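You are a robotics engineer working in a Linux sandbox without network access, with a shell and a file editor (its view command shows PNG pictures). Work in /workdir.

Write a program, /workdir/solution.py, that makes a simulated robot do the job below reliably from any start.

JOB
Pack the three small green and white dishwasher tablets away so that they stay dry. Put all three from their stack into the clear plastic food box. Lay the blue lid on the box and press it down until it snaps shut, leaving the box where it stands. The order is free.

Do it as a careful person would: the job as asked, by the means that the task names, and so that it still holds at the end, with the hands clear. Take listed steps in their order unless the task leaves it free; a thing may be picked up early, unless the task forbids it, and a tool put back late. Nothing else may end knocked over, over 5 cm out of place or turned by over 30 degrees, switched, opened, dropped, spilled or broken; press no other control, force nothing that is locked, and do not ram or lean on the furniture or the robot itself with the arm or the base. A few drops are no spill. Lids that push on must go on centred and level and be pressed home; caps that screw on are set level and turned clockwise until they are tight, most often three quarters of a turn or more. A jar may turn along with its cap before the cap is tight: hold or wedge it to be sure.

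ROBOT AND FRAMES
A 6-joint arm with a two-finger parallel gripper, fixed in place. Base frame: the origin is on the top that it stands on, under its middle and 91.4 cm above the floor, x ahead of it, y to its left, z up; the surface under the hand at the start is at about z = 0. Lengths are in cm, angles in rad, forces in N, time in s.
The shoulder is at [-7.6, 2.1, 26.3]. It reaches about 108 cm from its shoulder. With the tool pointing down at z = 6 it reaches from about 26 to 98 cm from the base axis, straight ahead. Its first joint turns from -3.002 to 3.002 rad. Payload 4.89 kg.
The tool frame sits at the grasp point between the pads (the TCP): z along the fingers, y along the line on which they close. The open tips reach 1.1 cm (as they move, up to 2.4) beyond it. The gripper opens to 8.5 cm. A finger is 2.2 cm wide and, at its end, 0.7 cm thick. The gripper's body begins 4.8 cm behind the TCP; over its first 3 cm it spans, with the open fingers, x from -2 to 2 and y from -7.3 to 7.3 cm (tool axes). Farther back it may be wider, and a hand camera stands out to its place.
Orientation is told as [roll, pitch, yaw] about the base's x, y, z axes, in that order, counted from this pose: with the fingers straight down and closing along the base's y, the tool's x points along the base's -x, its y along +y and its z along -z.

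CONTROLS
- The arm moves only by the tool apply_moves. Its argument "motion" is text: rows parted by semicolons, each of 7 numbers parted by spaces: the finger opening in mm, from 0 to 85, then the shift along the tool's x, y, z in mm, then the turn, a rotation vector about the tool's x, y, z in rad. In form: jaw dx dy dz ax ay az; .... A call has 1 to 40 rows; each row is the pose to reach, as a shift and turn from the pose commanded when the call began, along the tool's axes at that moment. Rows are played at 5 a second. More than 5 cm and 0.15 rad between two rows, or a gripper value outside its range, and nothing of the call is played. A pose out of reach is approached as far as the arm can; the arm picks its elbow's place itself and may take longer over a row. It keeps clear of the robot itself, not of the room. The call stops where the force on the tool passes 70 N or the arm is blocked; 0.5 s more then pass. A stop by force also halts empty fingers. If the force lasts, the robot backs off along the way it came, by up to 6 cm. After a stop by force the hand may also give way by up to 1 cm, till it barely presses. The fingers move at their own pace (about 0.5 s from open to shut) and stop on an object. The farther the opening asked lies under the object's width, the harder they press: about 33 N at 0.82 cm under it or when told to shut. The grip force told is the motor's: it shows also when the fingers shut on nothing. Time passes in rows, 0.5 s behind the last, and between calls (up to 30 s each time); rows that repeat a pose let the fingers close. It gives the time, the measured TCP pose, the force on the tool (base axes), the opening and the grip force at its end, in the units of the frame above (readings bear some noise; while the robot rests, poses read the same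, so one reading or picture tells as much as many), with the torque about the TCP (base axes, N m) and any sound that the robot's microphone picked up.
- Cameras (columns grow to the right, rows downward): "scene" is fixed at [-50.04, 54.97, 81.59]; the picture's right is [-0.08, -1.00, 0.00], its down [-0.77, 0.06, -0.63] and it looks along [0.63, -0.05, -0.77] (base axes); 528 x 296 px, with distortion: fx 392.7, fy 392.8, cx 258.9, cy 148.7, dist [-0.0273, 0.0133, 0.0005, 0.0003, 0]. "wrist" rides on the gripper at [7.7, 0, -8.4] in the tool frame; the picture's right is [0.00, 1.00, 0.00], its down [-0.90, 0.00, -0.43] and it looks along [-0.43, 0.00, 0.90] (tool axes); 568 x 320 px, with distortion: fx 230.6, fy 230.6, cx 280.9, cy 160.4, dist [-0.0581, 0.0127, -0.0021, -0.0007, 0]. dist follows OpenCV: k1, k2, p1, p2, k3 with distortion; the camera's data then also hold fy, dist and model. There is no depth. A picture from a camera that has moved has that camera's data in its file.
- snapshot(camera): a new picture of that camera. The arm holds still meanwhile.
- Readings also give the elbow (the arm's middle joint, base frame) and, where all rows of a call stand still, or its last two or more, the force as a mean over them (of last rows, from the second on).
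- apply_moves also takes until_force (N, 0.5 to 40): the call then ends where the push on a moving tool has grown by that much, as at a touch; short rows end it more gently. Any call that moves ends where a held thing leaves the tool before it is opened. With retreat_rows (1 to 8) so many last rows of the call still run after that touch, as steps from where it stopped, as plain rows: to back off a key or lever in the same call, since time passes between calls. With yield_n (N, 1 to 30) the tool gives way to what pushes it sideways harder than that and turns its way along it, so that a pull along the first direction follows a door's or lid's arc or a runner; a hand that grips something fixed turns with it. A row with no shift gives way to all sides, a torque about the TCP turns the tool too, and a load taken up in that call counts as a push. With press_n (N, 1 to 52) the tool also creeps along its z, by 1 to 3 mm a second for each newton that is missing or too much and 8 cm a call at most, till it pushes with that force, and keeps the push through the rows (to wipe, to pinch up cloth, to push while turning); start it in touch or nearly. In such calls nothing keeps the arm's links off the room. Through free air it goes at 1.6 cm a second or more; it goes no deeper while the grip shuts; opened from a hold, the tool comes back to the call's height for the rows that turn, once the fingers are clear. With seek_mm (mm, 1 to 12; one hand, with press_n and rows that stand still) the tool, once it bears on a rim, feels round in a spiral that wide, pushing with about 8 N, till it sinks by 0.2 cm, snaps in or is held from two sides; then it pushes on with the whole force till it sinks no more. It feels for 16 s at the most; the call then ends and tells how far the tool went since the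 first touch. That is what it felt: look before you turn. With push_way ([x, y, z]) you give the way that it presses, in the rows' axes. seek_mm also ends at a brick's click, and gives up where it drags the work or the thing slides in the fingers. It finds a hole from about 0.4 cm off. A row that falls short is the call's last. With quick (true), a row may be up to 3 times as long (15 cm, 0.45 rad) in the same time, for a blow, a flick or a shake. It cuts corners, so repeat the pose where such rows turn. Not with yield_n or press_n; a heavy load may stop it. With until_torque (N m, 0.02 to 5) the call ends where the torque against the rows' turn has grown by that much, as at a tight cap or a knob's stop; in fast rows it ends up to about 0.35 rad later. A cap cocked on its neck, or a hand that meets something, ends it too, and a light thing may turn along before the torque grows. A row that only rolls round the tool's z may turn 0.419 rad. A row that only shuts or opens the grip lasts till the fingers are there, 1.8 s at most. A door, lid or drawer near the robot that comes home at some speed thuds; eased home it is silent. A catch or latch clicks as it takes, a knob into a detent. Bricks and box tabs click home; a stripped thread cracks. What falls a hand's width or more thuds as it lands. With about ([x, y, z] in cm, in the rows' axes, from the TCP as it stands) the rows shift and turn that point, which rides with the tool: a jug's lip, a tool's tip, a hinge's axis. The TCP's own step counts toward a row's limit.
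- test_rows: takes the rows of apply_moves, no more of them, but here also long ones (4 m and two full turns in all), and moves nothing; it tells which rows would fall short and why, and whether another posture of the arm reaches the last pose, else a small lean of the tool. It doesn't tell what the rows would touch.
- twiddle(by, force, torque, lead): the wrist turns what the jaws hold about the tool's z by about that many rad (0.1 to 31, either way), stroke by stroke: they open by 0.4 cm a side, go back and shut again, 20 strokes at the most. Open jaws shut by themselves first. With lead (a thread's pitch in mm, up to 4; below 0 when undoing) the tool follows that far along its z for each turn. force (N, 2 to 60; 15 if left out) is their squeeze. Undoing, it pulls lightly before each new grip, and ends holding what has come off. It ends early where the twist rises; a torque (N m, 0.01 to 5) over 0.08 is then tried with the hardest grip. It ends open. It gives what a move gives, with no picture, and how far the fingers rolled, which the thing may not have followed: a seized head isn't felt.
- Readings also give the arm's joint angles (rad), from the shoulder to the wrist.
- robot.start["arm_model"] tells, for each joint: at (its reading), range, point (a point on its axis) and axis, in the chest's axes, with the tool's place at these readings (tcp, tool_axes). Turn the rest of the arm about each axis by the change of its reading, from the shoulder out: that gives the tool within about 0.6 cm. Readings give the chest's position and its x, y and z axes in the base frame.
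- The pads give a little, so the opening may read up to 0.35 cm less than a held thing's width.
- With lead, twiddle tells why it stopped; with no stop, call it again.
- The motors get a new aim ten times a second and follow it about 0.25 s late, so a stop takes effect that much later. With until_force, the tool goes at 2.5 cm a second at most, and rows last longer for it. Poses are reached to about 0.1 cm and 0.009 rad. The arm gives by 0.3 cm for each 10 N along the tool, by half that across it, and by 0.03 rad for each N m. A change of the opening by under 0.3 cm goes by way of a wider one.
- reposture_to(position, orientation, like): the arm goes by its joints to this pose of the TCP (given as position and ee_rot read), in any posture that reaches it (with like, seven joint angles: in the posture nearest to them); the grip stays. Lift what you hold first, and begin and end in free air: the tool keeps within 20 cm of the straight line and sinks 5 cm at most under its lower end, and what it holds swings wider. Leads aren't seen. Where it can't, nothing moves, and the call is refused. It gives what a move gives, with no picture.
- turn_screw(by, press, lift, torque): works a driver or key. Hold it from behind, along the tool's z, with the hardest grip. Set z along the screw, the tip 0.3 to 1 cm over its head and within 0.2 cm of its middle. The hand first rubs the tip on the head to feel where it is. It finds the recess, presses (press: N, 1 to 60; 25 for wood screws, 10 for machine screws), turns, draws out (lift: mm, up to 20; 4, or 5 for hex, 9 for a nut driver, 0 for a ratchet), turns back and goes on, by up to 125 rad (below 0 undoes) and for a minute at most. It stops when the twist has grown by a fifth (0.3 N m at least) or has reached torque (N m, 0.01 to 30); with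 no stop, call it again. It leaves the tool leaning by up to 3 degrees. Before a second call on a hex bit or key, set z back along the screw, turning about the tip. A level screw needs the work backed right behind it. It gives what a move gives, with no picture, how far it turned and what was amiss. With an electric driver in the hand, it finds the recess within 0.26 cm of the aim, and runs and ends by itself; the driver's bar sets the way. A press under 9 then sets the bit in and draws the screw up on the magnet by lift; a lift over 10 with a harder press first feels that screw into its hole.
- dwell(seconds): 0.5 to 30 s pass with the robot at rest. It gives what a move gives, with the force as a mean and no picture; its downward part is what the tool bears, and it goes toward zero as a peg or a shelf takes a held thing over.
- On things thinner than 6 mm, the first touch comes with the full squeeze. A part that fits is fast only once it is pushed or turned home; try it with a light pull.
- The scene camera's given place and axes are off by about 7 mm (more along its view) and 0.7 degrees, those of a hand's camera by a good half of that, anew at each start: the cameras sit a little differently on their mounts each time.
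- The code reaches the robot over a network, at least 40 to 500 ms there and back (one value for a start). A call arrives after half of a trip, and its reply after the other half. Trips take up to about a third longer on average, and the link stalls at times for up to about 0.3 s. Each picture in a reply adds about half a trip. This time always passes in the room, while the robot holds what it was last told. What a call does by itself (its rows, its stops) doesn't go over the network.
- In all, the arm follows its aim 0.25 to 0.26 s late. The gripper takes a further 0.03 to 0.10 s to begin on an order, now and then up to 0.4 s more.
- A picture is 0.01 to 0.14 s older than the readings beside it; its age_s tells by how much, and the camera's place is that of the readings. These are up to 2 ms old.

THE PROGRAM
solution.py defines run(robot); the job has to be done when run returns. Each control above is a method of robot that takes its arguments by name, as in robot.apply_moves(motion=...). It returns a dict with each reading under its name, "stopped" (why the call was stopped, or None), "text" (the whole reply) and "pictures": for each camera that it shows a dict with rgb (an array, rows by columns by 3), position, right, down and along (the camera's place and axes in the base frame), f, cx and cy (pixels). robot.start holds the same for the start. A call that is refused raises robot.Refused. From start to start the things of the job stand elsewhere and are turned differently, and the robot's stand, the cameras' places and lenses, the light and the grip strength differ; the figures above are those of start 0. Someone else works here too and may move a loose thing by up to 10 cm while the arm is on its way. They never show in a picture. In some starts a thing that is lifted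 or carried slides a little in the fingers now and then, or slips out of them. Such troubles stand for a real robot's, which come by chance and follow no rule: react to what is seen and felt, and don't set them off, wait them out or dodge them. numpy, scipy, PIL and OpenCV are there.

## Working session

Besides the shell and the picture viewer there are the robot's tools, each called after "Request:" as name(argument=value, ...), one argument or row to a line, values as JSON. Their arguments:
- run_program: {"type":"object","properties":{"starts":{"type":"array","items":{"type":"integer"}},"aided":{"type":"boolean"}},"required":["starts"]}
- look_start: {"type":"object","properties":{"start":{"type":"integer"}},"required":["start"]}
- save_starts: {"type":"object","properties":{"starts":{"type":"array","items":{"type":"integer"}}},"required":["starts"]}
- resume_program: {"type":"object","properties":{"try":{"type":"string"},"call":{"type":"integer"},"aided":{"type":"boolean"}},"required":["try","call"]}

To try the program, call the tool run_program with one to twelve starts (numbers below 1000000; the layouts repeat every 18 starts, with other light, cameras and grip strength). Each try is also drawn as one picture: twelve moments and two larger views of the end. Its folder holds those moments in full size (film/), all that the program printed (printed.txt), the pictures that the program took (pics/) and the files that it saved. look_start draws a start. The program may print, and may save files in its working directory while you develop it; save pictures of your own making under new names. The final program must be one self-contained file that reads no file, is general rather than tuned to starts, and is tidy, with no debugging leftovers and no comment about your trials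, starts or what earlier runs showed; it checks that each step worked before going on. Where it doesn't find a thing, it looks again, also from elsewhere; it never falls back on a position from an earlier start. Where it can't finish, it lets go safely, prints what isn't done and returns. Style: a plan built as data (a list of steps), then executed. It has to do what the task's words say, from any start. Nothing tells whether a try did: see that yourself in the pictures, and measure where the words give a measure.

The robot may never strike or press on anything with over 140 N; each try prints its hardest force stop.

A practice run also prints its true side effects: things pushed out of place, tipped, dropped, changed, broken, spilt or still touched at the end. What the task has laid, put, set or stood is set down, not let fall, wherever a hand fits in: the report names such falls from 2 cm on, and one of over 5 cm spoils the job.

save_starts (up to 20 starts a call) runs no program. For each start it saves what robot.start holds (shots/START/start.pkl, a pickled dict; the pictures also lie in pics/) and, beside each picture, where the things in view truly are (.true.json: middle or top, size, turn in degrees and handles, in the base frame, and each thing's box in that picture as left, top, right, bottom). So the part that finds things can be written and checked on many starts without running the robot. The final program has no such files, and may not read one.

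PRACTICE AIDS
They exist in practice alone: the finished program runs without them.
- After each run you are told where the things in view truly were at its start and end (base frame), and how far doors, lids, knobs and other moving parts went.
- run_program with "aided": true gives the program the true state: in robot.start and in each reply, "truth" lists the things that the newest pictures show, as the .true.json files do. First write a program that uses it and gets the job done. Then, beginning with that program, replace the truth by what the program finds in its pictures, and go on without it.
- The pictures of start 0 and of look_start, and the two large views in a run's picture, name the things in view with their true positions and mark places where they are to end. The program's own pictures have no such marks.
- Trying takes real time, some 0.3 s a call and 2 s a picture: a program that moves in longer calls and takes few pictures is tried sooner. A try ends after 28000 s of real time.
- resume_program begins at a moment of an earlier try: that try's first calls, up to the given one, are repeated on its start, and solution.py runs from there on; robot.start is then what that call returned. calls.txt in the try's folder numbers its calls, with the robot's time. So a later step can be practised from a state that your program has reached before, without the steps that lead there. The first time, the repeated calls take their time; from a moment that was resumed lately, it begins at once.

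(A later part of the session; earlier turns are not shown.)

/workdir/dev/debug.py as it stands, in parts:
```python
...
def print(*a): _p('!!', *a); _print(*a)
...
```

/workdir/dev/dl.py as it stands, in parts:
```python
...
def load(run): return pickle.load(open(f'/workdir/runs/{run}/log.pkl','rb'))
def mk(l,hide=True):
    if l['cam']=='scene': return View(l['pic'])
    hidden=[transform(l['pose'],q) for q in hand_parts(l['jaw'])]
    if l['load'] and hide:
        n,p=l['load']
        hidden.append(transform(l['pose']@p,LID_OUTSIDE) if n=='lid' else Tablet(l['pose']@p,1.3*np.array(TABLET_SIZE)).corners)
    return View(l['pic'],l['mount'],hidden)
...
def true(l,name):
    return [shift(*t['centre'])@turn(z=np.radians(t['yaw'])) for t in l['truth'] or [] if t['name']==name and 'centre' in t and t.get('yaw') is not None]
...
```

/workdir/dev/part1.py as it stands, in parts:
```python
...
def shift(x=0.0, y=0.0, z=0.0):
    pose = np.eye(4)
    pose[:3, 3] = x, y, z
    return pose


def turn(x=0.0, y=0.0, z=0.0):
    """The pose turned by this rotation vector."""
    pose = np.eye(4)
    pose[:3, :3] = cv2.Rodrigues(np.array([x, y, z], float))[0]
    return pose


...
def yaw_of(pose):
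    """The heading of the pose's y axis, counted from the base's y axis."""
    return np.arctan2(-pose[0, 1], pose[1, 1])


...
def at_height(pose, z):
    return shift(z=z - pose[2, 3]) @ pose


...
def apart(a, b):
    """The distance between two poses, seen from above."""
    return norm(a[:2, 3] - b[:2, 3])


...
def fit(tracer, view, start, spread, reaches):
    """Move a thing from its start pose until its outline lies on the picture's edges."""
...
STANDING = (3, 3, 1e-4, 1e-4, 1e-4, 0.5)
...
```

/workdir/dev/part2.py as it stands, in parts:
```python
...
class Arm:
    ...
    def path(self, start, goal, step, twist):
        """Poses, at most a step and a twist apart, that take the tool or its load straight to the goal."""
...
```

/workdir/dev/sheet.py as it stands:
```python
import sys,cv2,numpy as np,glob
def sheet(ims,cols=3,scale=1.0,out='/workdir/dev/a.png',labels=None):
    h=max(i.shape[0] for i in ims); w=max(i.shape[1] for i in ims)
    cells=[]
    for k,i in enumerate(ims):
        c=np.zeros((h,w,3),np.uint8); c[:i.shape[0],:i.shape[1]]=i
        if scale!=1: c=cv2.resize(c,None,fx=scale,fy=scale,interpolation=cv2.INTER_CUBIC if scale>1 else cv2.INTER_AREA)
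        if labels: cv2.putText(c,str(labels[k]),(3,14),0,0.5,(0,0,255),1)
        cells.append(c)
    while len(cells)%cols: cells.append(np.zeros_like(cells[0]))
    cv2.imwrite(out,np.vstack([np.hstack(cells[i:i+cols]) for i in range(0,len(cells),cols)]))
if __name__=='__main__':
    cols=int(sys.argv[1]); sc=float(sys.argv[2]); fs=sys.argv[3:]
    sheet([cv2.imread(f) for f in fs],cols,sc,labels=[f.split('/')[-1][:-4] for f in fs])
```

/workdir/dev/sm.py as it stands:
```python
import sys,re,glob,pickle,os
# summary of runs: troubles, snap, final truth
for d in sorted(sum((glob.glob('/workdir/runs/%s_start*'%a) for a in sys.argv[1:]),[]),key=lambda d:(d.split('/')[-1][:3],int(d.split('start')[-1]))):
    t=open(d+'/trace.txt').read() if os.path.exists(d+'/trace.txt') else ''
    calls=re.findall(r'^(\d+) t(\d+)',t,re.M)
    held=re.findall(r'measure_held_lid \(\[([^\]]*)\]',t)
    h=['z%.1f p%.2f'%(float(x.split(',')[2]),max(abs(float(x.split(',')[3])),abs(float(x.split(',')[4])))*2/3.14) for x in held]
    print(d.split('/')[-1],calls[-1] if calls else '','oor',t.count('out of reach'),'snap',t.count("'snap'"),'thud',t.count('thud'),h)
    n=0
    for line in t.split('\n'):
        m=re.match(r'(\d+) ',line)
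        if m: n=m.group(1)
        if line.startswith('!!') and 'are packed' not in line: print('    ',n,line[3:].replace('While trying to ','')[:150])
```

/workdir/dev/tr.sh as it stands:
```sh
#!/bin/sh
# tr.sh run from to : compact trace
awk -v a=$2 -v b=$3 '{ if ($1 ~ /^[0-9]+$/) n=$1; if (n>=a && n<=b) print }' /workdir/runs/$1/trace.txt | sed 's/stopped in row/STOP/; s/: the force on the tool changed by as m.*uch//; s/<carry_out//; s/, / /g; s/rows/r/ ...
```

Request:
run_program(
  starts=[0,3,7,9],
  aided=true,
)

```text
start 0: the program ran to its end; ended at 334 s after 183 calls; force stops 0; side effects: none; picture: runs/030_start0/film.png
truly, at the start (base frame, cm): dishwasher tablet middle [4.0, 40.0, 4.0], turned -90.0 degrees; food box top [1.1, 57.0, 0.4], turned -61.0 degrees; dishwasher tablet middle [4.0, 40.0, 2.4], turned -90.0 degrees; dishwasher tablet middle [4.0, 40.0, 0.8], turned -90.0 degrees; food box middle [1.1, 57.0, 3.0], turned -61.0 degrees; lid middle [4.0, 83.0, 1.8], turned -90.0 degrees; cereal bowl middle [25.0, 81.0, 3.4], turned -90.0 degrees; dinner plate middle [29.5, 58.5, 1.3], turned -90.0 degrees
truly, at the end (base frame, cm): food box middle [1.0, 56.6, 3.0], turned -60.0 degrees; lid middle [1.0, 56.6, 5.9], turned -61.0 degrees; dinner plate middle [29.5, 58.5, 1.3], turned -90.0 degrees; cereal bowl middle [25.0, 81.0, 3.4], turned -90.0 degrees; dishwasher program dial middle [-7.2, 64.8, -13.7], turned to 0.0 degrees (shut 0.0, open 240.0); teacup middle [31.5, 38.5, 3.1], turned 160.0 degrees; dishwasher power button middle [-6.3, 70.8, -14.3], slid to -0.0 (shut 0.0, open 0.2); dish brush middle [19.5, 27.0, 2.0], turned -87.0 degrees
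truly, parts that move: dishwasher program dial turns from 0 (shut) to 240 (open) degrees: 0 at the start, 0 to 0 on the way, 0 at the end; dishwasher power button slides from 0 (shut) to 2 (open) mm: -0 at the start, -0 to -0 on the way, -0 at the end; kitchen scale tare button slides from 0 (shut) to 2 (open) mm: -0 at the start, -0 to -0 on the way, -0 at the end; end drawer slides from 0 (shut) to 420 (open) mm: 0 at the start, 0 to 0 on the way, 0 at the end; kettle switch turns from 0 (shut) to 14 (open) degrees: 0 at the start, 0 to 0 on the way, 0 at the end; top drawer slides from 0 (shut) to 420 (open) mm: 0 at the start, 0 to 0 on the way, 0 at the end
While trying to put tablet 1 of 3 into the box: the tablet is no longer in the fingers.
While trying to put tablet 1 of 3 into the box: the tablet is no longer in the fingers.
While trying to put tablet 1 of 3 into the box: the tablet is no longer in the fingers.
The tablets are packed and the lid is shut.

start 3: the program ran to its end; ended at 390 s after 179 calls; force stops 0; side effects: none; picture: runs/030_start3/film.png
truly, at the start (base frame, cm): dishwasher tablet middle [4.0, 40.0, 4.0], turned -90.0 degrees; food box top [2.0, 62.0, 0.4], turned -11.0 degrees; dishwasher tablet middle [4.0, 40.0, 2.4], turned -90.0 degrees; dishwasher tablet middle [4.0, 40.0, 0.8], turned -90.0 degrees; food box middle [2.0, 62.0, 3.0], turned -11.0 degrees; teacup middle [31.5, 38.5, 3.1], turned 160.0 degrees; mug middle [32.5, 25.0, 4.8], turned 110.0 degrees; dish brush middle [19.5, 27.0, 2.0], turned -87.0 degrees; kettle lid middle [55.1, 63.5, 21.5], turned to -0.0 degrees (shut 0.0, open 82.0); kettle switch middle [45.3, 58.3, 3.8], turned to 0.0 degrees (shut 0.0, open 14.0); dinner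 plate middle [29.5, 58.5, 1.3], turned -90.0 degrees; sponge middle [31.5, 10.0, 1.6]; sheet of paper middle [55.0, 28.8, 0.0], its own corners [[42.8, 16.1, 0.1], [64.3, 13.8, 0.1], [67.2, 41.5, 0.0], [45.7, 43.8, 0.0]], 100% lying open
truly, at the end (base frame, cm): food box middle [2.3, 61.6, 3.0], turned -11.0 degrees; lid middle [2.3, 61.6, 5.9], turned -11.0 degrees; cereal bowl middle [25.0, 81.0, 3.4], turned -90.0 degrees; dinner plate middle [29.5, 58.5, 1.3], turned -90.0 degrees; dishwasher program dial middle [-7.2, 64.7, -13.7], turned to 0.0 degrees (shut 0.0, open 240.0); dishwasher power button middle [-6.3, 70.7, -14.3], slid to -0.0 (shut 0.0, open 0.2); teacup middle [31.5, 38.5, 3.1], turned 160.0 degrees
truly, parts that move: kettle lid turns from 0 (shut) to 82 (open) degrees: -0 at the start, -0 to -0 on the way, -0 at the end; kettle switch turns from 0 (shut) to 14 (open) degrees: 0 at the start, 0 to 0 on the way, 0 at the end; dishwasher program dial turns from 0 (shut) to 240 (open) degrees: 0 at the start, 0 to 0 on the way, 0 at the end; dishwasher power button slides from 0 (shut) to 2 (open) mm: -0 at the start, -0 to -0 on the way, -0 at the end; kitchen scale tare button slides from 0 (shut) to 2 (open) mm: -0 at the start, -0 to -0 on the way, -0 at the end; end drawer slides from 0 (shut) to 420 (open) mm: 0 at the start, 0 to 0 on the way, 0 at the end; top drawer slides from 0 (shut) to 420 (open) mm: 0 at the start, 0 to 0 on the way, 0 at the end; dial turns from 0 (shut) to 355 (open) degrees: 0 at the start, 0 to 0 on the way, 0 at the end
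While trying to put tablet 1 of 3 into the box: the tablet is no longer in the fingers.
While trying to put tablet 1 of 3 into the box: the tablet is no longer in the fingers.
While trying to put tablet 1 of 3 into the box: the fingers closed to 1.4 cm, not on the tablet.
While trying to put tablet 1 of 3 into the box: the tablet is no longer in the fingers.
The tablets are packed and the lid is shut.

start 7: the program ran to its end; ended at 683 s after 338 calls; force stops 0; side effects: none; picture: runs/030_start7/film.png
truly, at the start (base frame, cm): dishwasher tablet middle [4.0, 40.0, 4.0], turned -90.0 degrees; food box top [-1.5, 52.4, 0.4], turned -157.0 degrees; dishwasher tablet middle [4.0, 40.0, 2.4], turned -90.0 degrees; dishwasher tablet middle [4.0, 40.0, 0.8], turned -90.0 degrees; food box middle [-1.5, 52.4, 3.0], turned -157.0 degrees
truly, at the end (base frame, cm): dishwasher tablet middle [-4.8, 50.5, 1.2], turned -68.0 degrees; food box middle [-0.4, 52.4, 3.0], turned -159.0 degrees; lid middle [-0.4, 52.4, 5.9], turned 21.0 degrees; dinner plate middle [29.5, 58.5, 1.3], turned -90.0 degrees; dishwasher program dial middle [-7.2, 64.8, -13.7], turned to 0.0 degrees (shut 0.0, open 240.0); teacup middle [31.5, 38.5, 3.1], turned 160.0 degrees; dish brush middle [19.5, 27.0, 2.0], turned -87.0 degrees; dishwasher start button middle [-6.3, 36.8, -14.3], slid to -0.0 (shut 0.0, open 0.2); dishwasher power button middle [-6.3, 70.8, -14.3], slid to -0.0 (shut 0.0, open 0.2); cereal bowl middle [25.0, 81.0, 3.4], turned -90.0 degrees
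truly, parts that move: dishwasher program dial turns from 0 (shut) to 240 (open) degrees: 0 at the start, 0 to 0 on the way, 0 at the end; dishwasher power button slides from 0 (shut) to 2 (open) mm: -0 at the start, -0 to -0 on the way, -0 at the end; kitchen scale tare button slides from 0 (shut) to 2 (open) mm: -0 at the start, -0 to -0 on the way, -0 at the end; end drawer slides from 0 (shut) to 420 (open) mm: 0 at the start, 0 to 0 on the way, 0 at the end; dishwasher start button slides from 0 (shut) to 2 (open) mm: -0 at the start, -0 to -0 on the way, -0 at the end; top drawer slides from 0 (shut) to 420 (open) mm: 0 at the start, 0 to 0 on the way, 0 at the end; kettle switch turns from 0 (shut) to 14 (open) degrees: 0 at the start, 0 to 0 on the way, 0 at the end; dial turns from 0 (shut) to 355 (open) degrees: 0 at the start, 0 to 0 on the way, 0 at the end
While trying to put tablet 1 of 3 into the box: the tablet is no longer in the fingers.
While trying to put tablet 1 of 3 into the box: the tablet is no longer in the fingers.
While trying to put tablet 1 of 3 into the box: the tablet is no longer in the fingers.
While trying to put tablet 2 of 3 into the box: the fingers closed to 0.3 cm, not on the tablet.
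While trying to lay the lid on the box: the lid did not come down over the box's rim.
While trying to lay the lid on the box: the lid sits badly in the fingers.
While trying to lay the lid on the box: the lid is no longer in the fingers.
While trying to lay the lid on the box: the lid did not come down over the box's rim.
While trying to lay the lid on the box: the lid did not come down over the box's rim.
The tablets are packed and the lid is shut.

start 9: the program ran to its end; ended at 653 s after 323 calls; force stops 0; side effects: food box was pushed out of place; picture: runs/030_start9/film.png
truly, at the start (base frame, cm): dishwasher tablet middle [4.0, 45.0, 4.0], turned -90.0 degrees; food box top [2.0, 64.0, 0.4], turned 76.0 degrees; dishwasher tablet middle [4.0, 45.0, 2.4], turned -90.0 degrees; dishwasher tablet middle [4.0, 45.0, 0.8], turned -90.0 degrees; food box middle [2.0, 64.0, 3.0], turned 76.0 degrees
truly, at the end (base frame, cm): dishwasher tablet middle [11.3, 52.5, 1.8], turned -98.0 degrees; food box top [6.6, 57.7, 0.4], turned 76.0 degrees; dishwasher tablet middle [5.7, 58.0, 1.2], turned 23.0 degrees; dishwasher tablet middle [1.6, 50.3, 0.8], turned 155.0 degrees; food box middle [6.6, 57.7, 3.0], turned 76.0 degrees; dinner plate middle [29.5, 63.5, 1.3], turned -90.0 degrees; teacup middle [31.5, 43.5, 3.1], turned 160.0 degrees; cereal bowl middle [25.0, 86.0, 3.4], turned -90.0 degrees; dish brush middle [19.5, 32.0, 2.0], turned -87.0 degrees; lid middle [4.0, 88.0, 1.8], turned -90.0 degrees; mug middle [32.5, 30.0, 4.8], turned 110.0 degrees
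truly, parts that move: dishwasher program dial turns from 0 (shut) to 240 (open) degrees: 0 at the start, 0 to 0 on the way, 0 at the end; kitchen scale tare button slides from 0 (shut) to 2 (open) mm: -0 at the start, -0 to -0 on the way, -0 at the end; end drawer slides from 0 (shut) to 420 (open) mm: 0 at the start, 0 to 0 on the way, 0 at the end; kettle switch turns from 0 (shut) to 14 (open) degrees: 0 at the start, 0 to 0 on the way, 0 at the end; top drawer slides from 0 (shut) to 420 (open) mm: 0 at the start, 0 to 0 on the way, 0 at the end
While trying to put tablet 1 of 3 into the box: the tablet is no longer in the fingers.
While trying to put tablet 1 of 3 into the box: the tablet is no longer in the fingers.
While trying to put tablet 2 of 3 into the box: the fingers closed to 1.4 cm, not on the tablet.
While trying to put tablet 2 of 3 into the box: the tablet is no longer in the fingers.
While trying to put tablet 2 of 3 into the box: the box was not found.
While trying to put tablet 2 of 3 into the box: the box was not found.
While trying to put tablet 2 of 3 into the box: the next tablet was not found.
While trying to put tablet 2 of 3 into the box: the next tablet was not found.
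Not done: put tablet 2 of 3 into the box; put tablet 3 of 3 into the box; lay the lid on the box; press the lid until it snaps shut
```

```bash
cd /workdir && python3 dev/sm.py 030; dev/tr.sh 030_start9 20 110 210 | grep -v "^[0-9]* t[0-9]* \(set_open\|settle\)" | head -120
```

```text
030_start0 ('183', '334') oor 0 snap 1 thud 0 ['z-0.6 p0.01', 'z-0.6 p0.00', 'z-0.6 p0.01']
     29 DROP at 8.4 from the box
     30 put tablet 1 of 3 into the box: the tablet is no longer in the fingers.
     45 DROP at 6.4 from the box
     46 put tablet 1 of 3 into the box: the tablet is no longer in the fingers.
     64 DROP at 14.8 from the box
     65 put tablet 1 of 3 into the box: the tablet is no longer in the fingers.
030_start3 ('179', '390') oor 0 snap 1 thud 1 ['z-0.5 p0.01', 'z-0.5 p0.00', 'z-0.5 p0.00']
     25 DROP at 10.0 from the box
     26 put tablet 1 of 3 into the box: the tablet is no longer in the fingers.
     38 DROP at 10.1 from the box
     39 put tablet 1 of 3 into the box: the tablet is no longer in the fingers.
     51 put tablet 1 of 3 into the box: the fingers closed to 1.4 cm, not on the tablet.
     65 DROP at 12.3 from the box
     66 put tablet 1 of 3 into the box: the tablet is no longer in the fingers.
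030_start7 ('338', '683') oor 0 snap 1 thud 0 ['z-0.6 p0.00', 'z-1.3 p0.08', 'z-1.3 p0.08', 'z-0.5 p0.00', 'z-0.5 p0.00', 'z-0.6 p0.00', 'z-0.6 p0.00', 'z-1.0 p0.05', 'z-1.4 p0.09', 'z-0.3 p0.02', 'z-0.9 p0.05', 'z-0.9 p0.05']
     29 DROP at 11.0 from the box
     30 put tablet 1 of 3 into the box: the tablet is no longer in the fingers.
     46 DROP at 10.8 from the box
     47 put tablet 1 of 3 into the box: the tablet is no longer in the fingers.
     60 DROP at 10.8 from the box
     61 put tablet 1 of 3 into the box: the tablet is no longer in the fingers.
     104 put tablet 2 of 3 into the box: the fingers closed to 0.3 cm, not on the tablet.
     173 lay the lid on the box: the lid did not come down over the box's rim.
     198 lay the lid on the box: the lid sits badly in the fingers.
     224 lay the lid on the box: the lid is no longer in the fingers.
     256 lay the lid on the box: the lid did not come down over the box's rim.
     290 lay the lid on the box: the lid did not come down over the box's rim.
030_start9 ('323', '652') oor 0 snap 0 thud 0 []
     26 DROP at 6.6 from the box
     27 put tablet 1 of 3 into the box: the tablet is no longer in the fingers.
     39 DROP at 5.3 from the box
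     40 put tablet 1 of 3 into the box: the tablet is no longer in the fingers.
     53 put tablet 2 of 3 into the box: the fingers closed to 1.4 cm, not on the tablet.
     69 DROP at 10.6 from the box
     70 put tablet 2 of 3 into the box: the tablet is no longer in the fingers.
     140 put tablet 2 of 3 into the box: the box was not found.
     216 put tablet 2 of 3 into the box: the box was not found.
     272 put tablet 2 of 3 into the box: the next tablet was not found.
     322 put tablet 2 of 3 into the box: the next tablet was not found.
     323 Not done: put tablet 2 of 3 into the box; put tablet 3 of 3 into the box; lay the lid on the box; press the lid until it snaps shut
21 t37 move<travel<locate 16 r  [4.01 45.26 10.23] [0.0 -0.002 1.56] [0.6 0.3 0.3] 4.24 0.0  
22 PIC 9 wrist dish [4.0 45.0 4.0] -90.0 t0 | dish [4.0 45.0 2.4] -90.0 t0 | dish [4.0 45.0 0.8] -90.0 t0 | food [2.0 64.0 3.0] 76.0 t0 | lid [4.0 88.0 1.8] -90.0 t0
     see_box None
     see_tablet ['(4.06 45.00 4.10 y89.9 t0.0)(3.6 2.6 1.6)']
23 t40 move<pick_up_tablet<pack_tablet 2 r  [4.03 45.0 10.21] [0.0 -0.001 1.569] [0.0 0.3 0.0] 4.24 0.1  
24 t43 move<pick_up_tablet<pack_tablet 11 r 3 [4.04 44.98 6.04] [0.0 -0.001 1.569] [-0.2 -1.0 -0.8] 4.24 0.2  
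25 t45 grasp<pick_up_tablet<pack_tablet 4 r  [4.04 44.99 6.05] [0.0 -0.001 1.569] [-0.5 -0.8 0.0] 2.61 22.6  
26 t46 move<pick_up_tablet<pack_tablet 4 r  [4.06 45.01 11.47] [0.0 -0.001 1.569] [0.3 -0.1 -0.4] 2.61 22.5  
     free_slot -4.295
!! DROP at 6.6 from the box
27 t50 travel<locate<put_in_box 12 r  [2.34 57.62 11.52] [0.15 0.0 2.573] [0.4 0.2 -0.8] 3.38 0.0  
!! While trying to put tablet 1 of 3 into the box: the tablet is no longer in the fingers.
28 t51 move<rise<recover 6 r  [2.26 57.74 20.04] [0.15 0.0 2.573] [-0.3 1.1 0.0] 3.38 0.0  
29 t54 move<travel<locate 8 r  [3.42 64.0 21.95] [0.001 0.001 -3.082] [0.0 -0.2 0.0] 3.38 0.1  
30 PIC 10 wrist dish [10.2 52.7 1.3] 163.0 t90 | dish [4.0 45.0 2.4] -90.0 t0 | dish [4.0 45.0 0.8] -90.0 t0 | food [2.0 64.0 3.0] 76.0 t0 | lid [4.0 88.0 1.8] -90.0 t0
     see_box (2.16 64.06 -0.00 y76.5 t0.0)
31 t56 move<travel<locate 5 r  [-2.25 65.16 12.37] [0.002 0.003 2.911] [0.7 -0.2 -0.2] 3.38 0.1  
32 PIC 11 wrist dish [10.2 52.7 1.3] 163.0 t90 | dish [4.0 45.0 2.4] -90.0 t0 | dish [4.0 45.0 0.8] -90.0 t0 | food [2.0 64.0 3.0] 76.0 t0 | lid [4.0 88.0 1.8] -90.0 t0
     see_box (2.08 64.02 -0.00 y76.4 t0.0)
     check_box []
34 t61 move<travel<locate 13 r  [4.13 44.92 10.17] [0.002 -0.002 1.574] [0.2 -0.6 -0.2] 4.2 0.0  
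35 PIC 12 wrist dish [10.2 52.7 1.3] 163.0 t90 | dish [4.0 45.0 2.4] -90.0 t0 | dish [4.0 45.0 0.8] -90.0 t0 | food [2.0 64.0 3.0] 76.0 t0 | lid [4.0 88.0 1.8] -90.0 t0
     see_box None
     see_tablet ['(4.05 44.98 2.48 y89.8 t0.0)(3.6 2.6 1.6)']
36 t64 move<pick_up_tablet<pack_tablet 2 r  [4.12 44.92 10.17] [0.002 -0.002 1.565] [-0.6 -0.3 0.1] 4.2 0.1  
37 t67 move<pick_up_tablet<pack_tablet 15 r 3 [4.11 45.04 4.4] [0.002 -0.002 1.565] [-0.1 -0.6 -0.1] 4.2 0.0  
38 t69 grasp<pick_up_tablet<pack_tablet 4 r  [4.12 45.04 4.43] [0.002 -0.002 1.565] [0.3 -0.2 0.6] 2.61 22.4  
39 t71 move<pick_up_tablet<pack_tablet 5 r  [4.1 44.99 11.55] [0.002 -0.002 1.565] [0.6 -0.3 -0.5] 2.61 22.5  
     free_slot -4.295
!! DROP at 5.3 from the box
40 t74 travel<locate<put_in_box 13 r  [2.11 58.99 11.54] [0.168 0.004 2.679] [0.0 0.0 0.1] 3.41 0.0  
!! While trying to put tablet 1 of 3 into the box: the tablet is no longer in the fingers.
41 t76 move<rise<recover 6 r  [2.11 58.98 19.99] [0.166 0.004 2.679] [-0.5 0.1 0.2] 3.41 0.1  
42 t78 move<travel<locate 7 r  [3.47 64.04 22.04] [0.002 0.0 -3.084] [-0.4 0.8 0.3] 3.41 0.1  
43 PIC 13 wrist dish [10.2 52.7 1.3] 163.0 t90 | dish [1.0 64.2 1.2] 23.0 t180 | dish [4.0 45.0 0.8] -90.0 t0 | food [2.1 64.0 3.0] 77.0 t0 | lid [4.0 88.0 1.8] -90.0 t0
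     see_box (2.23 64.02 -0.00 y77.1 t0.0)
44 t80 move<travel<locate 5 r  [-2.09 64.96 12.44] [0.002 0.002 2.913] [0.6 0.4 -0.1] 3.41 0.1  
45 PIC 14 wrist dish [10.2 52.7 1.3] 163.0 t90 | dish [1.0 64.2 1.2] 23.0 t180 | dish [4.0 45.0 0.8] -90.0 t0 | food [2.1 64.0 3.0] 77.0 t0 | lid [4.0 88.0 1.8] -90.0 t0
     see_box (2.18 64.01 -0.00 y77.1 t0.0)
     check_box ['(-0.05 1.01 1.46 y-54.1 t0.0)']
47 t86 move<travel<locate 13 r  [4.11 45.02 10.3] [-0.002 0.002 1.569] [-0.1 -0.1 -0.1] 4.2 0.0  
48 PIC 15 wrist dish [10.2 52.7 1.3] 163.0 t90 | dish [1.0 64.2 1.2] 23.0 t180 | dish [4.0 45.0 0.8] -90.0 t0 | food [2.1 64.0 3.0] 77.0 t0 | lid [4.0 88.0 1.8] -90.0 t0
     see_box None
     see_tablet ['(4.06 44.99 0.94 y90.0 t0.0)(3.6 2.6 1.6)']
49 t89 move<pick_up_tablet<pack_tablet 2 r  [4.1 45.03 10.31] [-0.002 0.002 1.569] [0.5 -0.6 -0.2] 4.2 0.1  
51 t94 move<pick_up_tablet<pack_tablet 19 r 3 [4.02 44.95 2.84] [-0.002 0.002 1.569] [-0.9 0.7 -0.6] 4.2 0.1  
52 t96 grasp<pick_up_tablet<pack_tablet 4 r  [4.02 44.95 2.85] [-0.002 0.002 1.569] [0.5 0.0 -0.1] 1.41 0.1  
!! While trying to put tablet 2 of 3 into the box: the fingers closed to 1.4 cm not on the tablet.
54 t100 move<rise<recover 10 r  [4.05 44.83 20.06] [-0.002 0.002 1.569] [-0.1 -0.3 -0.9] 2.41 0.0  
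55 t104 move<travel<locate 13 r  [0.79 63.88 21.81] [0.0 -0.002 0.058] [0.9 -0.3 -0.5] 2.41 0.1  
56 PIC 16 wrist dish [10.2 52.7 1.3] 163.0 t90 | dish [1.0 64.2 1.2] 23.0 t180 | dish [10.9 40.1 0.8] -97.0 t0 | food [2.1 64.0 3.0] 77.0 t0 | lid [4.0 88.0 1.8] -90.0 t0
     see_box (2.18 64.00 -0.00 y77.1 t0.0)
57 t106 move<travel<locate 5 r  [6.46 63.12 12.41] [0.004 0.0 -0.225] [-0.4 0.2 -0.5] 2.41 0.0  
58 PIC 17 wrist dish [10.2 52.7 1.3] 163.0 t90 | dish [1.0 64.2 1.2] 23.0 t180 | dish [10.9 40.1 0.8] -97.0 t0 | food [2.1 64.0 3.0] 77.0 t0 | lid [4.0 88.0 1.8] -90.0 t0
     see_box (2.21 64.03 -0.00 y77.2 t0.0)
     check_box ['(-0.03 1.21 1.45 y-54.1 t0.0)']
60 t110 move<travel<locate 8 r  [4.08 44.87 10.19] [0.0 -0.002 0.0] [0.0 -0.2 -0.1] 4.2 0.1  
61 PIC 18 wrist dish [10.2 52.7 1.3] 163.0 t90 | dish [1.0 64.2 1.2] 23.0 t180 | dish [10.9 40.1 0.8] -97.0 t0 | food [2.1 64.0 3.0] 77.0 t0 | lid [4.0 88.0 1.8] -90.0 t0
     see_box (2.17 63.78 -0.00 y77.3 t0.0)
     see_tablet []
62 t113 move<travel<locate 6 r  [2.71 44.94 21.95] [0.002 0.003 0.043] [0.1 -0.2 -0.2] 4.2 0.0  
63 PIC 19 wrist dish [10.2 52.7 1.3] 163.0 t90 | dish [1.0 64.2 1.2] 23.0 t180 | dish [10.9 40.1 0.8] -97.0 t0 | food [2.1 64.0 3.0] 77.0 t0
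     see_box (2.16 63.91 -0.00 y77.3 t0.0)
     see_tablet ['(10.61 40.24 1.34 y83.3 t0.0)(3.6 2.6 1.6)' '(10.20 52.76 0.92 y-17.1 t0.0)(3.6 1.6 2.6)']
64 t117 move<travel<locate 13 r  [10.66 40.21 10.23] [-0.002 0.002 1.454] [0.0 -1.0 0.4] 4.2 0.0  
65 PIC 20 wrist dish [10.2 52.7 1.3] 163.0 t90 | dish [1.0 64.2 1.2] 23.0 t180 | dish [10.9 40.1 0.8] -97.0 t0 | food [2.1 64.0 3.0] 77.0 t0
     see_box None
     see_tablet ['(9.93 50.23 2.61 y-16.9 t0.0)(3.6 2.6 1.6)' '(10.94 40.08 0.98 y83.5 t0.0)(3.6 2.6 1.6)']
66 t120 move<pick_up_tablet<pack_tablet 2 r  [10.88 40.08 10.24] [-0.002 0.002 1.461] [-0.2 -0.8 -0.5] 4.2 0.1  
67 t125 move<pick_up_tablet<pack_tablet 19 r 3 [10.9 40.05 2.82] [-0.002 0.002 1.461] [0.1 -0.3 -0.5] 4.2 0.2  
68 t127 grasp<pick_up_tablet<pack_tablet 4 r  [10.9 40.05 2.83] [-0.002 0.002 1.461] [0.4 -0.2 0.8] 2.61 23.0  
69 t129 move<pick_up_tablet<pack_tablet 6 r  [10.99 40.08 11.43] [-0.002 0.002 1.461] [-0.1 -0.1 0.4] 2.61 22.5  
     free_slot 4.295
!! DROP at 10.6 from the box
70 t132 travel<locate<put_in_box 11 r  [6.17 54.09 11.43] [-0.11 0.0 2.246] [-0.5 0.0 0.9] 3.36 0.1  
!! While trying to put tablet 2 of 3 into the box: the tablet is no longer in the fingers.
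71 t134 move<rise<recover 6 r  [6.26 53.96 19.97] [-0.11 0.0 2.246] [-0.4 0.5 0.3] 3.36 0.0  
72 t136 move<travel<locate 10 r  [3.39 63.92 22.06] [0.002 0.002 -3.081] [1.0 0.3 -0.3] 3.36 0.1  
73 PIC 21 wrist dish [10.2 52.7 1.3] 163.0 t90 | dish [1.0 64.2 1.2] 23.0 t180 | dish [1.4 53.6 0.8] -146.0 t180 | food [2.1 64.0 3.0] 77.0 t0 | lid [4.0 88.0 1.8] -90.0 t0
     see_box (2.22 64.03 -0.00 y77.1 t0.0)
74 t138 move<travel<locate 5 r  [-2.21 65.13 12.52] [-0.004 0.002 2.915] [0.4 0.1 0.5] 3.36 0.0  
75 PIC 22 wrist dish [10.2 52.7 1.3] 163.0 t90 | dish [1.0 64.2 1.2] 23.0 t180 | dish [1.4 53.6 0.8] -146.0 t180 | food [2.1 64.0 3.0] 77.0 t0 | lid [4.0 88.0 1.8] -90.0 t0
     see_box (2.19 64.00 -0.00 y77.2 t0.0)
     check_box ['(-0.05 1.01 1.48 y-54.2 t0.0)']
77 t144 move<travel<locate 14 r  [10.98 40.05 10.07] [0.0 0.002 1.459] [-0.5 -1.3 0.8] 4.18 0.0  
78 PIC 23 wrist dish [10.2 52.7 1.3] 163.0 t90 | dish [1.0 64.2 1.2] 23.0 t180 | dish [1.4 53.6 0.8] -146.0 t180 | food [2.1 64.0 3.0] 77.0 t0
     see_box None
     see_tablet ['(9.94 50.04 2.76 y-16.5 t0.0)(3.6 2.6 1.6)']
79 t149 move<travel<locate 14 r  [10.06 50.01 10.13] [0.0 0.0 2.859] [-0.5 -0.3 0.7] 4.18 0.0  
80 PIC 24 wrist dish [10.2 52.7 1.3] 163.0 t90 | dish [1.0 64.2 1.2] 23.0 t180 | dish [1.4 53.6 0.8] -146.0 t180 | food [2.1 64.0 3.0] 77.0 t0 | lid [4.0 88.0 1.8] -90.0 t0
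     see_box None
     see_tablet ['(10.47 52.50 1.65 y-16.9 t0.0)(3.6 1.6 2.6)']
81 t152 move<travel<locate 4 r  [10.44 52.35 10.27] [0.0 0.0 2.85] [0.1 0.1 0.6] 4.18 0.0  
82 PIC 25 wrist dish [10.2 52.7 1.3] 163.0 t90 | dish [1.0 64.2 1.2] 23.0 t180 | dish [1.4 53.6 0.8] -146.0 t180 | food [2.1 64.0 3.0] 77.0 t0 | lid [4.0 88.0 1.8] -90.0 t0
     see_box None
     see_tablet ['(10.73 52.51 2.02 y-17.0 t0.0)(3.6 1.6 2.6)']
84 t157 move<pick_up_tablet<pack_tablet 2 r  [10.76 52.39 10.16] [0.0 0.0 2.85] [0.1 0.1 0.6] 3.2 0.1  
86 t162 move<pick_up_tablet<pack_tablet 17 r 3 [10.71 52.54 3.75] [0.0 0.0 2.842] [0.1 -0.1 0.1] 3.2 0.2  
87 t163 grasp<pick_up_tablet<pack_tablet 4 r  [10.71 52.54 3.77] [0.0 0.0 2.842] [-0.6 0.3 1.8] 1.59 22.9  
88 t165 move<pick_up_tablet<pack_tablet 5 r  [10.65 52.47 11.52] [0.0 0.0 2.842] [0.0 0.0 -0.4] 1.59 22.3  
     free_slot 4.3
89 t167 move<travel<locate 6 r  [2.67 66.06 11.57] [-0.204 0.002 2.915] [-0.6 0.3 0.2] 1.59 23.1  
90 PIC 26 wrist dish [2.3 66.7 9.1] 167.0 t101 | dish [1.0 64.2 1.2] 23.0 t180 | dish [1.4 53.6 0.8] -146.0 t180 | food [2.1 64.0 3.0] 77.0 t0 | lid [4.0 88.0 1.8] -90.0 t0
     see_box None
91 t170 move<travel<locate 5 r  [3.39 64.13 22.0] [0.002 -0.003 -3.084] [0.3 -0.4 -0.7] 1.59 23.5  
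92 PIC 27 wrist dish [2.8 64.1 19.5] -177.0 t90 | dish [1.0 64.2 1.2] 23.0 t180 | dish [1.4 53.6 0.8] -146.0 t180 | food [2.1 64.0 3.0] 77.0 t0 | lid [4.0 88.0 1.8] -90.0 t0
     see_box (2.24 64.02 -0.00 y77.1 t0.0)
     free_slot 4.3
93 t173 move<travel<locate 5 r  [2.61 66.26 11.54] [-0.206 0.0 2.915] [-0.6 0.5 0.0] 1.59 22.7  
94 PIC 28 wrist dish [2.2 66.9 9.1] 167.0 t102 | dish [1.0 64.2 1.2] 23.0 t180 | dish [1.4 53.6 0.8] -146.0 t180 | food [2.1 64.0 3.0] 77.0 t0 | lid [4.0 88.0 1.8] -90.0 t0
     see_box None
95 t179 move<travel<locate 22 r  [1.03 64.18 21.17] [-0.017 0.002 0.297] [0.4 -0.5 -0.2] 1.59 23.7  
96 t180 move<travel<locate 3 r  [0.86 63.99 21.97] [0.002 0.0 0.059] [-0.9 -0.5 0.4] 1.59 22.4  
97 PIC 29 wrist dish [1.4 64.0 19.4] 3.0 t90 | dish [1.0 64.2 1.2] 23.0 t180 | dish [1.4 53.6 0.8] -146.0 t180 | food [2.1 64.0 3.0] 77.0 t0 | lid [4.0 88.0 1.8] -90.0 t0
     see_box (2.17 64.01 -0.00 y77.1 t0.0)
     free_slot 4.3
98 t182 move<travel<locate 5 r  [2.64 66.16 11.51] [0.201 0.003 -0.221] [0.1 0.9 0.7] 1.59 23.0  
99 PIC 30 wrist dish [3.3 66.6 8.8] -12.0 t78 | dish [1.0 64.2 1.2] 23.0 t180 | dish [1.4 53.6 0.8] -146.0 t180 | food [2.1 64.0 3.0] 77.0 t0 | lid [4.0 88.0 1.8] -90.0 t0
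     see_box None
100 t186 move<travel<locate 6 r  [-0.01 63.79 27.96] [0.0 0.0 0.056] [0.3 0.4 -0.6] 1.59 23.2  
```

```bash
cd /workdir && grep -n "PIC" runs/030_start9/trace.txt | sed 's/.*PIC \([0-9]*\) .*food \(\[[^]]*\]\).*/\1 \2/' | awk '{k=$2$3; if (k!=p) print; p=k}' | cut -c1-60; dev/tr.sh 030_start9 100 132 170 | grep -v "^[0-9]* t[0-9]* \(set_open\|settle\)" | sed 's/dish \[[^]]*\] [-0-9.]* t[0-9]* | //g'; cat dev/dl.py dev/t_show.py
```

```text
0 [2.0, 64.0, 3.0]
13 [2.1, 64.0, 3.0]
76 [6.6, 57.7, 3.0]
100 t186 move<travel<locate 6 r  [-0.01 63.79 27.96] [0.0 0.0 0.056] [0.3 0.4 -0.6] 1.59 23.2  
101 PIC 31 wrist food [2.1 64.0 3.0] 77.0 t0 | lid [4.0 88.0 1.8] -90.0 t
     see_box (2.17 64.00 -0.00 y77.1 t0.0)
     free_slot 4.3
102 t188 move<travel<locate 6 r  [2.69 66.2 11.7] [0.199 -0.002 -0.222] [0.0 -0.6 0.0] 1.59 22.8  
103 PIC 32 wrist food [2.1 64.0 3.0] 77.0 t0 | lid [4.0 88.0 1.8] -90.0 
     see_box None
104 t195 move<travel<locate 22 r  [4.06 64.74 24.45] [0.042 0.005 2.461] [-0.2 -0.2 0.5] 1.59 22.0  
105 t197 move<travel<locate 7 r  [4.37 63.99 27.99] [0.0 -0.002 -3.086] [-0.2 -0.4 0.4] 1.59 22.7  
106 PIC 33 wrist food [2.1 64.0 3.0] 77.0 t0 | lid [4.0 88.0 1.8] -90.
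     see_box (2.26 64.03 -0.00 y77.2 t0.0)
     free_slot 4.3
107 t199 move<travel<locate 6 r  [2.7 66.08 11.41] [-0.204 -0.002 2.918] [0.0 0.4 -0.1] 1.59 22.9  
108 PIC 34 wrist food [2.1 64.0 3.0] 77.0 t0 | lid [4.0 88.0 1.8] -90.0
     see_box None
109 t203 move<travel<locate 8 r  [2.75 50.09 19.89] [0.0 0.0 -3.084] [0.4 -0.5 0.5] 1.59 23.3  
110 PIC 35 wrist food [2.1 64.0 3.0] 77.0 t0 | lid [4.0 88.0 1.8] -90.
     see_box None
111 t209 move<travel<locate 22 r  [3.19 49.94 20.01] [0.0 0.002 0.435] [0.3 -0.4 -0.4] 1.59 22.8  
112 t211 move<travel<locate 4 r  [3.19 49.99 19.95] [-0.002 0.0 0.058] [-0.4 0.8 0.2] 1.59 22.8  
113 PIC 36 wrist food [2.1 64.0 3.0] 77.0 t0 | lid [4.0 88.0 1.8] -90.0 t
     see_box (2.16 63.95 -0.00 y77.2 t0.0)
     free_slot 4.3
114 t213 move<travel<locate 7 r  [2.76 66.18 11.43] [0.197 0.002 -0.227] [-0.6 1.6 0.2] 1.59 22.4  
115 PIC 37 wrist food [2.1 64.0 3.0] 77.0 t0 | lid [4.0 88.0 1.8] -90.0 
     see_box None
116 t216 move<travel<locate 5 r  [1.79 75.77 20.05] [0.003 0.003 0.059] [0.1 -0.7 -0.2] 1.59 23.0  
117 PIC 38 wrist food [2.1 64.0 3.0] 77.0 t0 | lid [4.0 88.0 1.8] -90.0 t
     see_box (2.12 64.10 -0.00 y77.4 t0.0)
     free_slot 4.3
118 t218 move<travel<locate 5 r  [2.53 66.26 11.7] [0.203 -0.002 -0.223] [-0.2 0.1 0.4] 1.59 22.4  
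119 PIC 39 wrist food [2.1 64.0 3.0] 77.0 t0 | lid [4.0 88.0 1.8] -90.0 
     see_box None
120 t225 move<travel<locate 22 r  [1.79 73.64 17.92] [0.051 -0.002 2.341] [0.7 0.5 -0.7] 1.59 22.5  
121 t227 move<travel<locate 8 r  [1.26 75.99 19.89] [-0.002 -0.002 -3.084] [-0.3 -0.3 -0.1] 1.59 23.2  
122 PIC 40 wrist food [2.1 64.0 3.0] 77.0 t0 | lid [4.0 88.0 1.8] -90.
     see_box (2.24 64.06 -0.00 y77.1 t0.0)
     free_slot 4.3
123 t229 move<travel<locate 5 r  [2.75 66.18 11.46] [-0.202 0.002 2.913] [0.2 0.2 -0.8] 1.59 23.1  
124 PIC 41 wrist food [2.1 64.0 3.0] 77.0 t0 | lid [4.0 88.0 1.8] -90.0
     see_box None
125 t232 move<travel<locate 7 r  [-5.61 58.92 23.94] [0.004 0.002 -2.936] [-0.2 0.1 0.0] 1.59 22.3  
126 PIC 42 wrist food [2.1 64.0 3.0] 77.0 t0 | lid [4.0 88.0 1.8] -90
     see_box (2.22 64.00 -0.00 y77.1 t0.0)
     free_slot 4.3
127 t235 move<travel<locate 6 r  [2.71 66.24 11.39] [-0.203 -0.005 2.913] [-0.5 0.7 0.1] 1.59 22.4  
128 PIC 43 wrist food [2.1 64.0 3.0] 77.0 t0 | lid [4.0 88.0 1.8] -90.0
     see_box None
129 t241 move<travel<locate 22 r  [-6.66 59.19 22.97] [-0.015 -0.005 0.447] [-0.2 0.9 -0.8] 1.59 22.5  
130 t242 move<travel<locate 3 r  [-7.54 58.52 24.02] [0.0 0.0 0.208] [-0.2 -0.3 0.0] 1.59 22.6  
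131 PIC 44 wrist food [2.1 64.0 3.0] 77.0 t0 | lid [4.0 88.0 1.8] -90.0
     see_box (1.92 63.99 -0.00 y77.0 t0.0)
     free_slot 4.3
132 t245 move<travel<locate 7 r  [2.64 66.07 11.47] [0.199 0.002 -0.227] [0.9 0.0 0.4] 1.59 23.1  
import sys,pickle,time,glob; sys.path.insert(0,'/workdir/dev')
import importlib.util, types
src=open('/workdir/dev/part1.py').read()+open('/workdir/dev/part2.py').read()
exec(compile(src,'sol','exec'))
from sheet import sheet
def f(p): return None if p is None else '(%.2f %.2f %.2f y%.1f t%.1f)' % (*p[:3, 3], np.degrees(wrap(yaw_of(p), np.pi)), np.degrees(tilt_of(p)))
def load(run): return pickle.load(open(f'/workdir/runs/{run}/log.pkl','rb'))
def mk(l,hide=True):
    if l['cam']=='scene': return View(l['pic'])
    hidden=[transform(l['pose'],q) for q in hand_parts(l['jaw'])]
    if l['load'] and hide:
        n,p=l['load']
        hidden.append(transform(l['pose']@p,LID_OUTSIDE) if n=='lid' else Tablet(l['pose']@p,1.3*np.array(TABLET_SIZE)).corners)
    return View(l['pic'],l['mount'],hidden)
def img(l,v=None):
    im=np.array(l['pic']['rgb'])[:,:,::-1].copy()
    if v is not None:
        c,_=cv2.findContours((~v.clear).astype(np.uint8),cv2.RETR_LIST,cv2.CHAIN_APPROX_NONE); cv2.drawContours(im,c,-1,(0,255,255),1)
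    return im
def true(l,name):
    return [shift(*t['centre'])@turn(z=np.radians(t['yaw'])) for t in l['truth'] or [] if t['name']==name and 'centre' in t and t.get('yaw') is not None]
if __name__=='__main__':
    L=load(sys.argv[1]); ids=[int(a) for a in sys.argv[2:]]
    sheet([img(L[i],mk(L[i])) for i in ids],min(3,len(ids)),labels=ids)
from dl import *
ims=[];labs=[]
for a in sys.argv[1:]:
    run,i=a.split(':'); l=load(run)[int(i)]; v=mk(l); im=img(l)
    up=find_upright_tablets(v); top=find_toppled_tablets(v,up)
    print(a,'true',[(t['centre'],t.get('yaw'),t.get('tilt')) for t in l['truth'] or [] if t['name']=='dishwasher tablet' and 'centre' in t])
    print('    up',[f(t.pose) for t in up],'top',[(f(t.pose),t.size) for t in top])
    for T,c in ((up,(0,0,255)),(top,(255,0,255))):
        for t in T: cv2.circle(im,tuple(v.project([place_of(t.pose)])[0].round().astype(int).tolist()),3,c,-1)
    ims.append(im); labs.append(a[4:])
sheet(ims,min(3,len(ims)),labels=labs)
```

```bash
cd /workdir && grep -n "PIC 7[3-7] " runs/030_start9/trace.txt | cut -c1-30; dev/tr.sh 030_start9 205 228 190 | grep -v "^[0-9]* t[0-9]* \(set_open\|settle\)" | sed 's/dish \[[^]]*\] [-0-9.]* t[0-9]* | //g'; cd dev; python3 dl.py 030_start9 26 30 27 75 76 78
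```

```text
330:211 PIC 73 wrist dish [3.1
334:214 PIC 74 wrist dish [12.
338:216 PIC 75 wrist dish [2.7
347:223 PIC 76 wrist dish [11.
350:225 PIC 77 wrist dish [11.
205 PIC 70 wrist food [2.1 64.0 3.0] 77.0 t0 | lid [4.0 88.0 1.8] -90.0 t0
     see_box (1.93 63.99 -0.00 y77.1 t0.0)
     free_slot 4.3
206 t378 move<travel<locate 7 r  [2.49 65.81 11.46] [0.206 0.0 -0.22] [0.4 0.5 0.0] 1.61 22.7  
207 PIC 71 wrist food [2.1 64.0 3.0] 77.0 t0 | lid [4.0 88.0 1.8] -90.0 t0
     see_box None
208 t382 move<travel<locate 6 r  [10.34 59.89 24.12] [0.005 0.0 -0.087] [0.2 0.5 0.4] 1.61 22.7  
209 PIC 72 wrist food [2.1 64.0 3.0] 77.0 t0 | lid [4.0 88.0 1.8] -90.0 t0
     see_box (2.20 64.00 -0.00 y77.2 t0.0)
     free_slot 4.3
210 t384 move<travel<locate 6 r  [2.58 66.12 11.56] [0.199 0.0 -0.218] [0.0 0.2 -0.6] 1.61 23.0  
211 PIC 73 wrist food [2.1 64.0 3.0] 77.0 t0 | lid [4.0 88.0 1.8] -90.0 t0
     see_box None
212 t390 move<travel<locate 22 r  [10.65 61.08 21.68] [0.035 -0.004 2.447] [0.0 0.5 0.2] 1.61 22.4  
213 t392 move<travel<locate 6 r  [12.34 59.78 23.99] [0.0 0.0 3.054] [-0.1 0.9 -0.8] 1.61 22.3  
214 PIC 74 wrist food [2.1 64.0 3.0] 77.0 t0 | lid [4.0 88.0 1.8] -90.0 t0
     see_box (2.51 63.96 -0.00 y78.3 t0.0)
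     free_slot 4.3
215 t395 move<travel<locate 6 r  [2.91 66.11 11.53] [-0.199 0.004 2.942] [-0.4 -0.8 -0.6] 1.61 22.6  
216 PIC 75 wrist food [2.1 64.0 3.0] 77.0 t0 | lid [4.0 88.0 1.8] -90.0 t0
     see_box None
!! While trying to put tablet 2 of 3 into the box: the box was not found.
217 t398 move<travel<put_back 7 r  [10.65 52.51 11.4] [0.003 -0.004 2.857] [-0.3 -0.3 1.1] 1.61 22.6  
218 t399 move<put_back<recover 18 r 2 [10.63 52.62 11.38] [0.0 -0.004 2.857] [-0.8 -0.1 1.8] 1.61 22.5 STOP 2 a 
219 t401 release<let_go<put_back 6 r  [10.74 52.6 11.37] [0.002 -0.005 2.857] [0.4 0.1 0.2] 2.07 0.1  
220 t403 move<let_go<put_back 3 r  [10.83 52.63 12.5] [0.002 -0.005 2.857] [0.0 -0.7 -0.2] 2.07 0.1  
221 t404 move<rise<recover 5 r  [10.78 52.64 19.96] [0.002 -0.005 2.859] [-0.5 -0.2 0.2] 2.07 0.1  
222 t406 move<travel<locate 5 r  [4.06 64.14 21.93] [0.002 0.0 -3.082] [-0.2 0.0 0.3] 2.07 0.1  
223 PIC 76 wrist food [6.6 57.7 3.0] 76.0 t0 | lid [4.0 88.0 1.8] -90.0 t0
     see_box (6.78 57.76 -0.00 y76.3 t0.0)
224 t409 move<travel<locate 5 r  [2.67 58.89 12.54] [0.002 0.003 2.91] [-0.3 0.0 -0.1] 2.07 0.0  
225 PIC 77 wrist food [6.6 57.7 3.0] 76.0 t0 | lid [4.0 88.0 1.8] -90.0 t0
     see_box (6.68 57.76 -0.00 y76.3 t0.0)
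     check_box ['(0.03 0.79 1.50 y-53.0 t0.0)']
227 t414 move<travel<locate 7 r  [15.47 51.46 10.18] [-0.002 -0.501 2.86] [-0.2 -0.2 0.5] 4.2 0.0  
228 PIC 78 wrist food [6.6 57.7 3.0] 76.0 t0 | lid [4.0 88.0 1.8] -90.0 t0
     see_box None
     see_tablet []
```

View /workdir/dev/a.png

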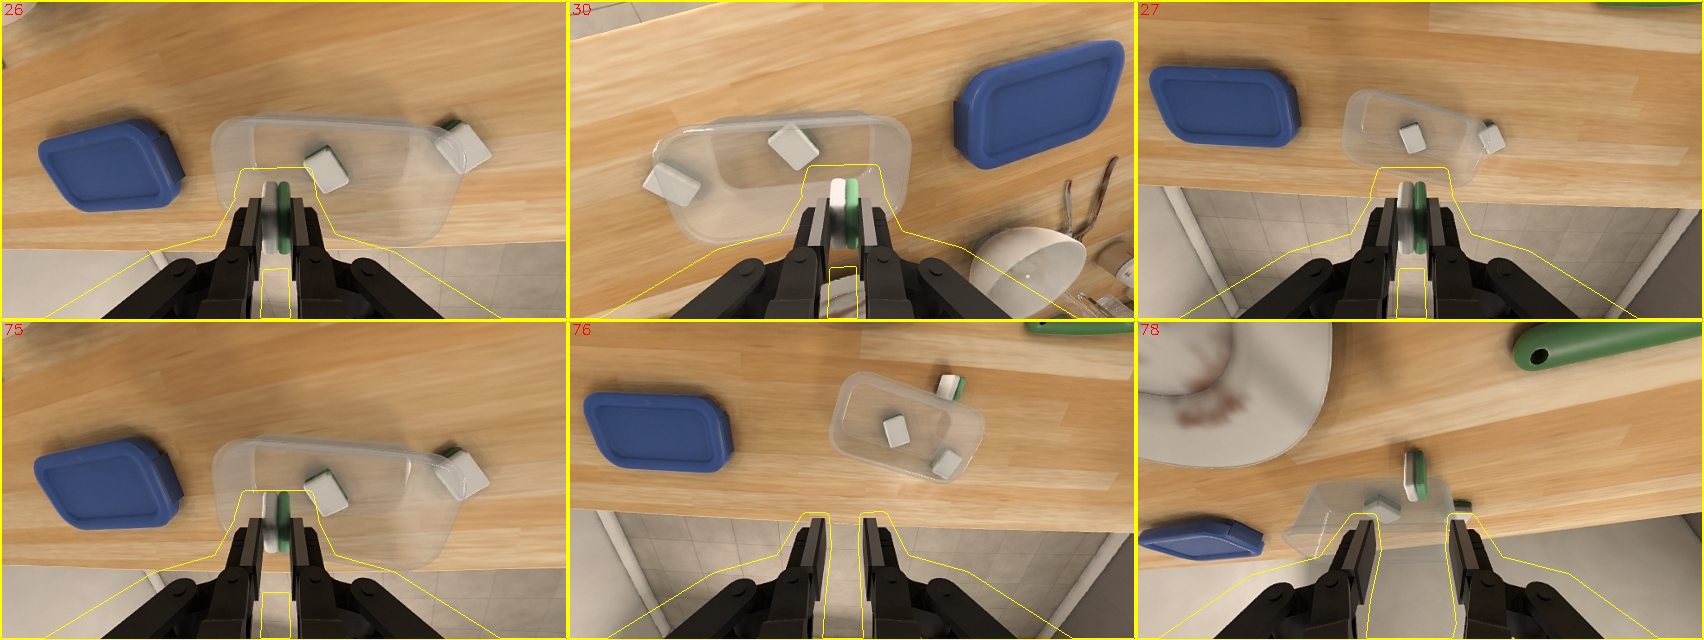

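```bash
cd /workdir/dev && cat > t_slot.py <<'E'
from dl import *
import os
for d in sorted(sum((glob.glob('/workdir/runs/%s_start*'%a) for a in sys.argv[1:]),[])):
    run=os.path.basename(d); L=load(run); n=0; out=[]
    for i,l in enumerate(L):
        if l['load'] and l['load'][0]=='tablet' and l['pose'][2,3]<12.5 and true(l,'food box') and n<5:
            n+=1
            b=true(l,'food box')[-1]; b=at_height(b,0); v=mk(l)
            r=fit(box_edges,v,b@shift(0.1,-0.1)@turn(z=0.01),STANDING,(8,5,3,2))
            e=inv(b)@r.pose
            wrong=[fit(box_edges,v,b@shift(dx,dy),STANDING,(8,5,3,2)) for dx,dy in ((3,0),(-3,0),(0,3),(0,-3),(6,0),(-6,0))]
            w=max([x.match for x in wrong if apart(x.pose,b)>0.7],default=0)
            out.append('%d m%.2f s%.2f e(%.2f %.2f %.1f) w%.2f'%(i,r.match,r.seen,e[0,3],e[1,3],np.degrees(yaw_of(e)),w))
    print(run,' | '.join(out))
E
python3 t_slot.py 028 030
```

```text
028_start0 
028_start1 21 m0.41 s0.73 e(0.02 0.03 -0.7) w0.21 | 23 m0.45 s0.74 e(0.01 0.02 -0.6) w0.22 | 25 m0.65 s0.74 e(-0.01 -0.03 -0.8) w0.28 | 29 m0.65 s0.74 e(-0.05 -0.09 -1.0) w0.26 | 36 m0.50 s0.74 e(0.03 -0.04 -0.7) w0.20
028_start5 25 m0.76 s0.75 e(0.04 -0.02 0.2) w0.27 | 29 m0.68 s0.73 e(0.03 -0.00 0.0) w0.26 | 33 m0.73 s0.75 e(0.04 0.03 -0.1) w0.24
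028_start6 20 m0.48 s0.73 e(-0.09 0.08 0.1) w0.26 | 22 m0.60 s0.73 e(-0.13 0.11 0.5) w0.28 | 26 m0.59 s0.74 e(-0.05 0.09 0.4) w0.26
030_start0 24 m0.70 s0.74 e(0.08 -0.11 -0.2) w0.28 | 29 m0.69 s0.72 e(-0.01 -0.10 -0.4) w0.32 | 41 m0.75 s0.73 e(0.08 -0.10 -0.4) w0.29
030_start3 26 m0.56 s0.77 e(0.02 -0.11 0.3) w0.23 | 28 m0.54 s0.77 e(-0.00 -0.10 0.3) w0.21 | 30 m0.54 s0.77 e(0.01 -0.10 0.2) w0.26 | 32 m0.56 s0.77 e(0.02 -0.09 0.2) w0.21 | 36 m0.61 s0.78 e(-0.01 -0.10 0.2) w0.23
030_start7 21 m0.78 s0.72 e(0.09 0.06 -0.7) w0.29 | 29 m0.72 s0.75 e(0.13 0.04 -0.5) w0.30 | 33 m0.73 s0.75 e(0.13 0.02 -0.4) w0.25
030_start9 26 m0.43 s0.80 e(0.04 -0.19 0.5) w0.19 | 28 m0.43 s0.81 e(0.03 -0.14 0.6) w0.19 | 30 m0.51 s0.77 e(0.07 -0.05 0.8) w0.19 | 32 m0.54 s0.78 e(0.03 -0.08 0.5) w0.20 | 34 m0.39 s0.79 e(0.06 -0.15 0.3) w0.17
```

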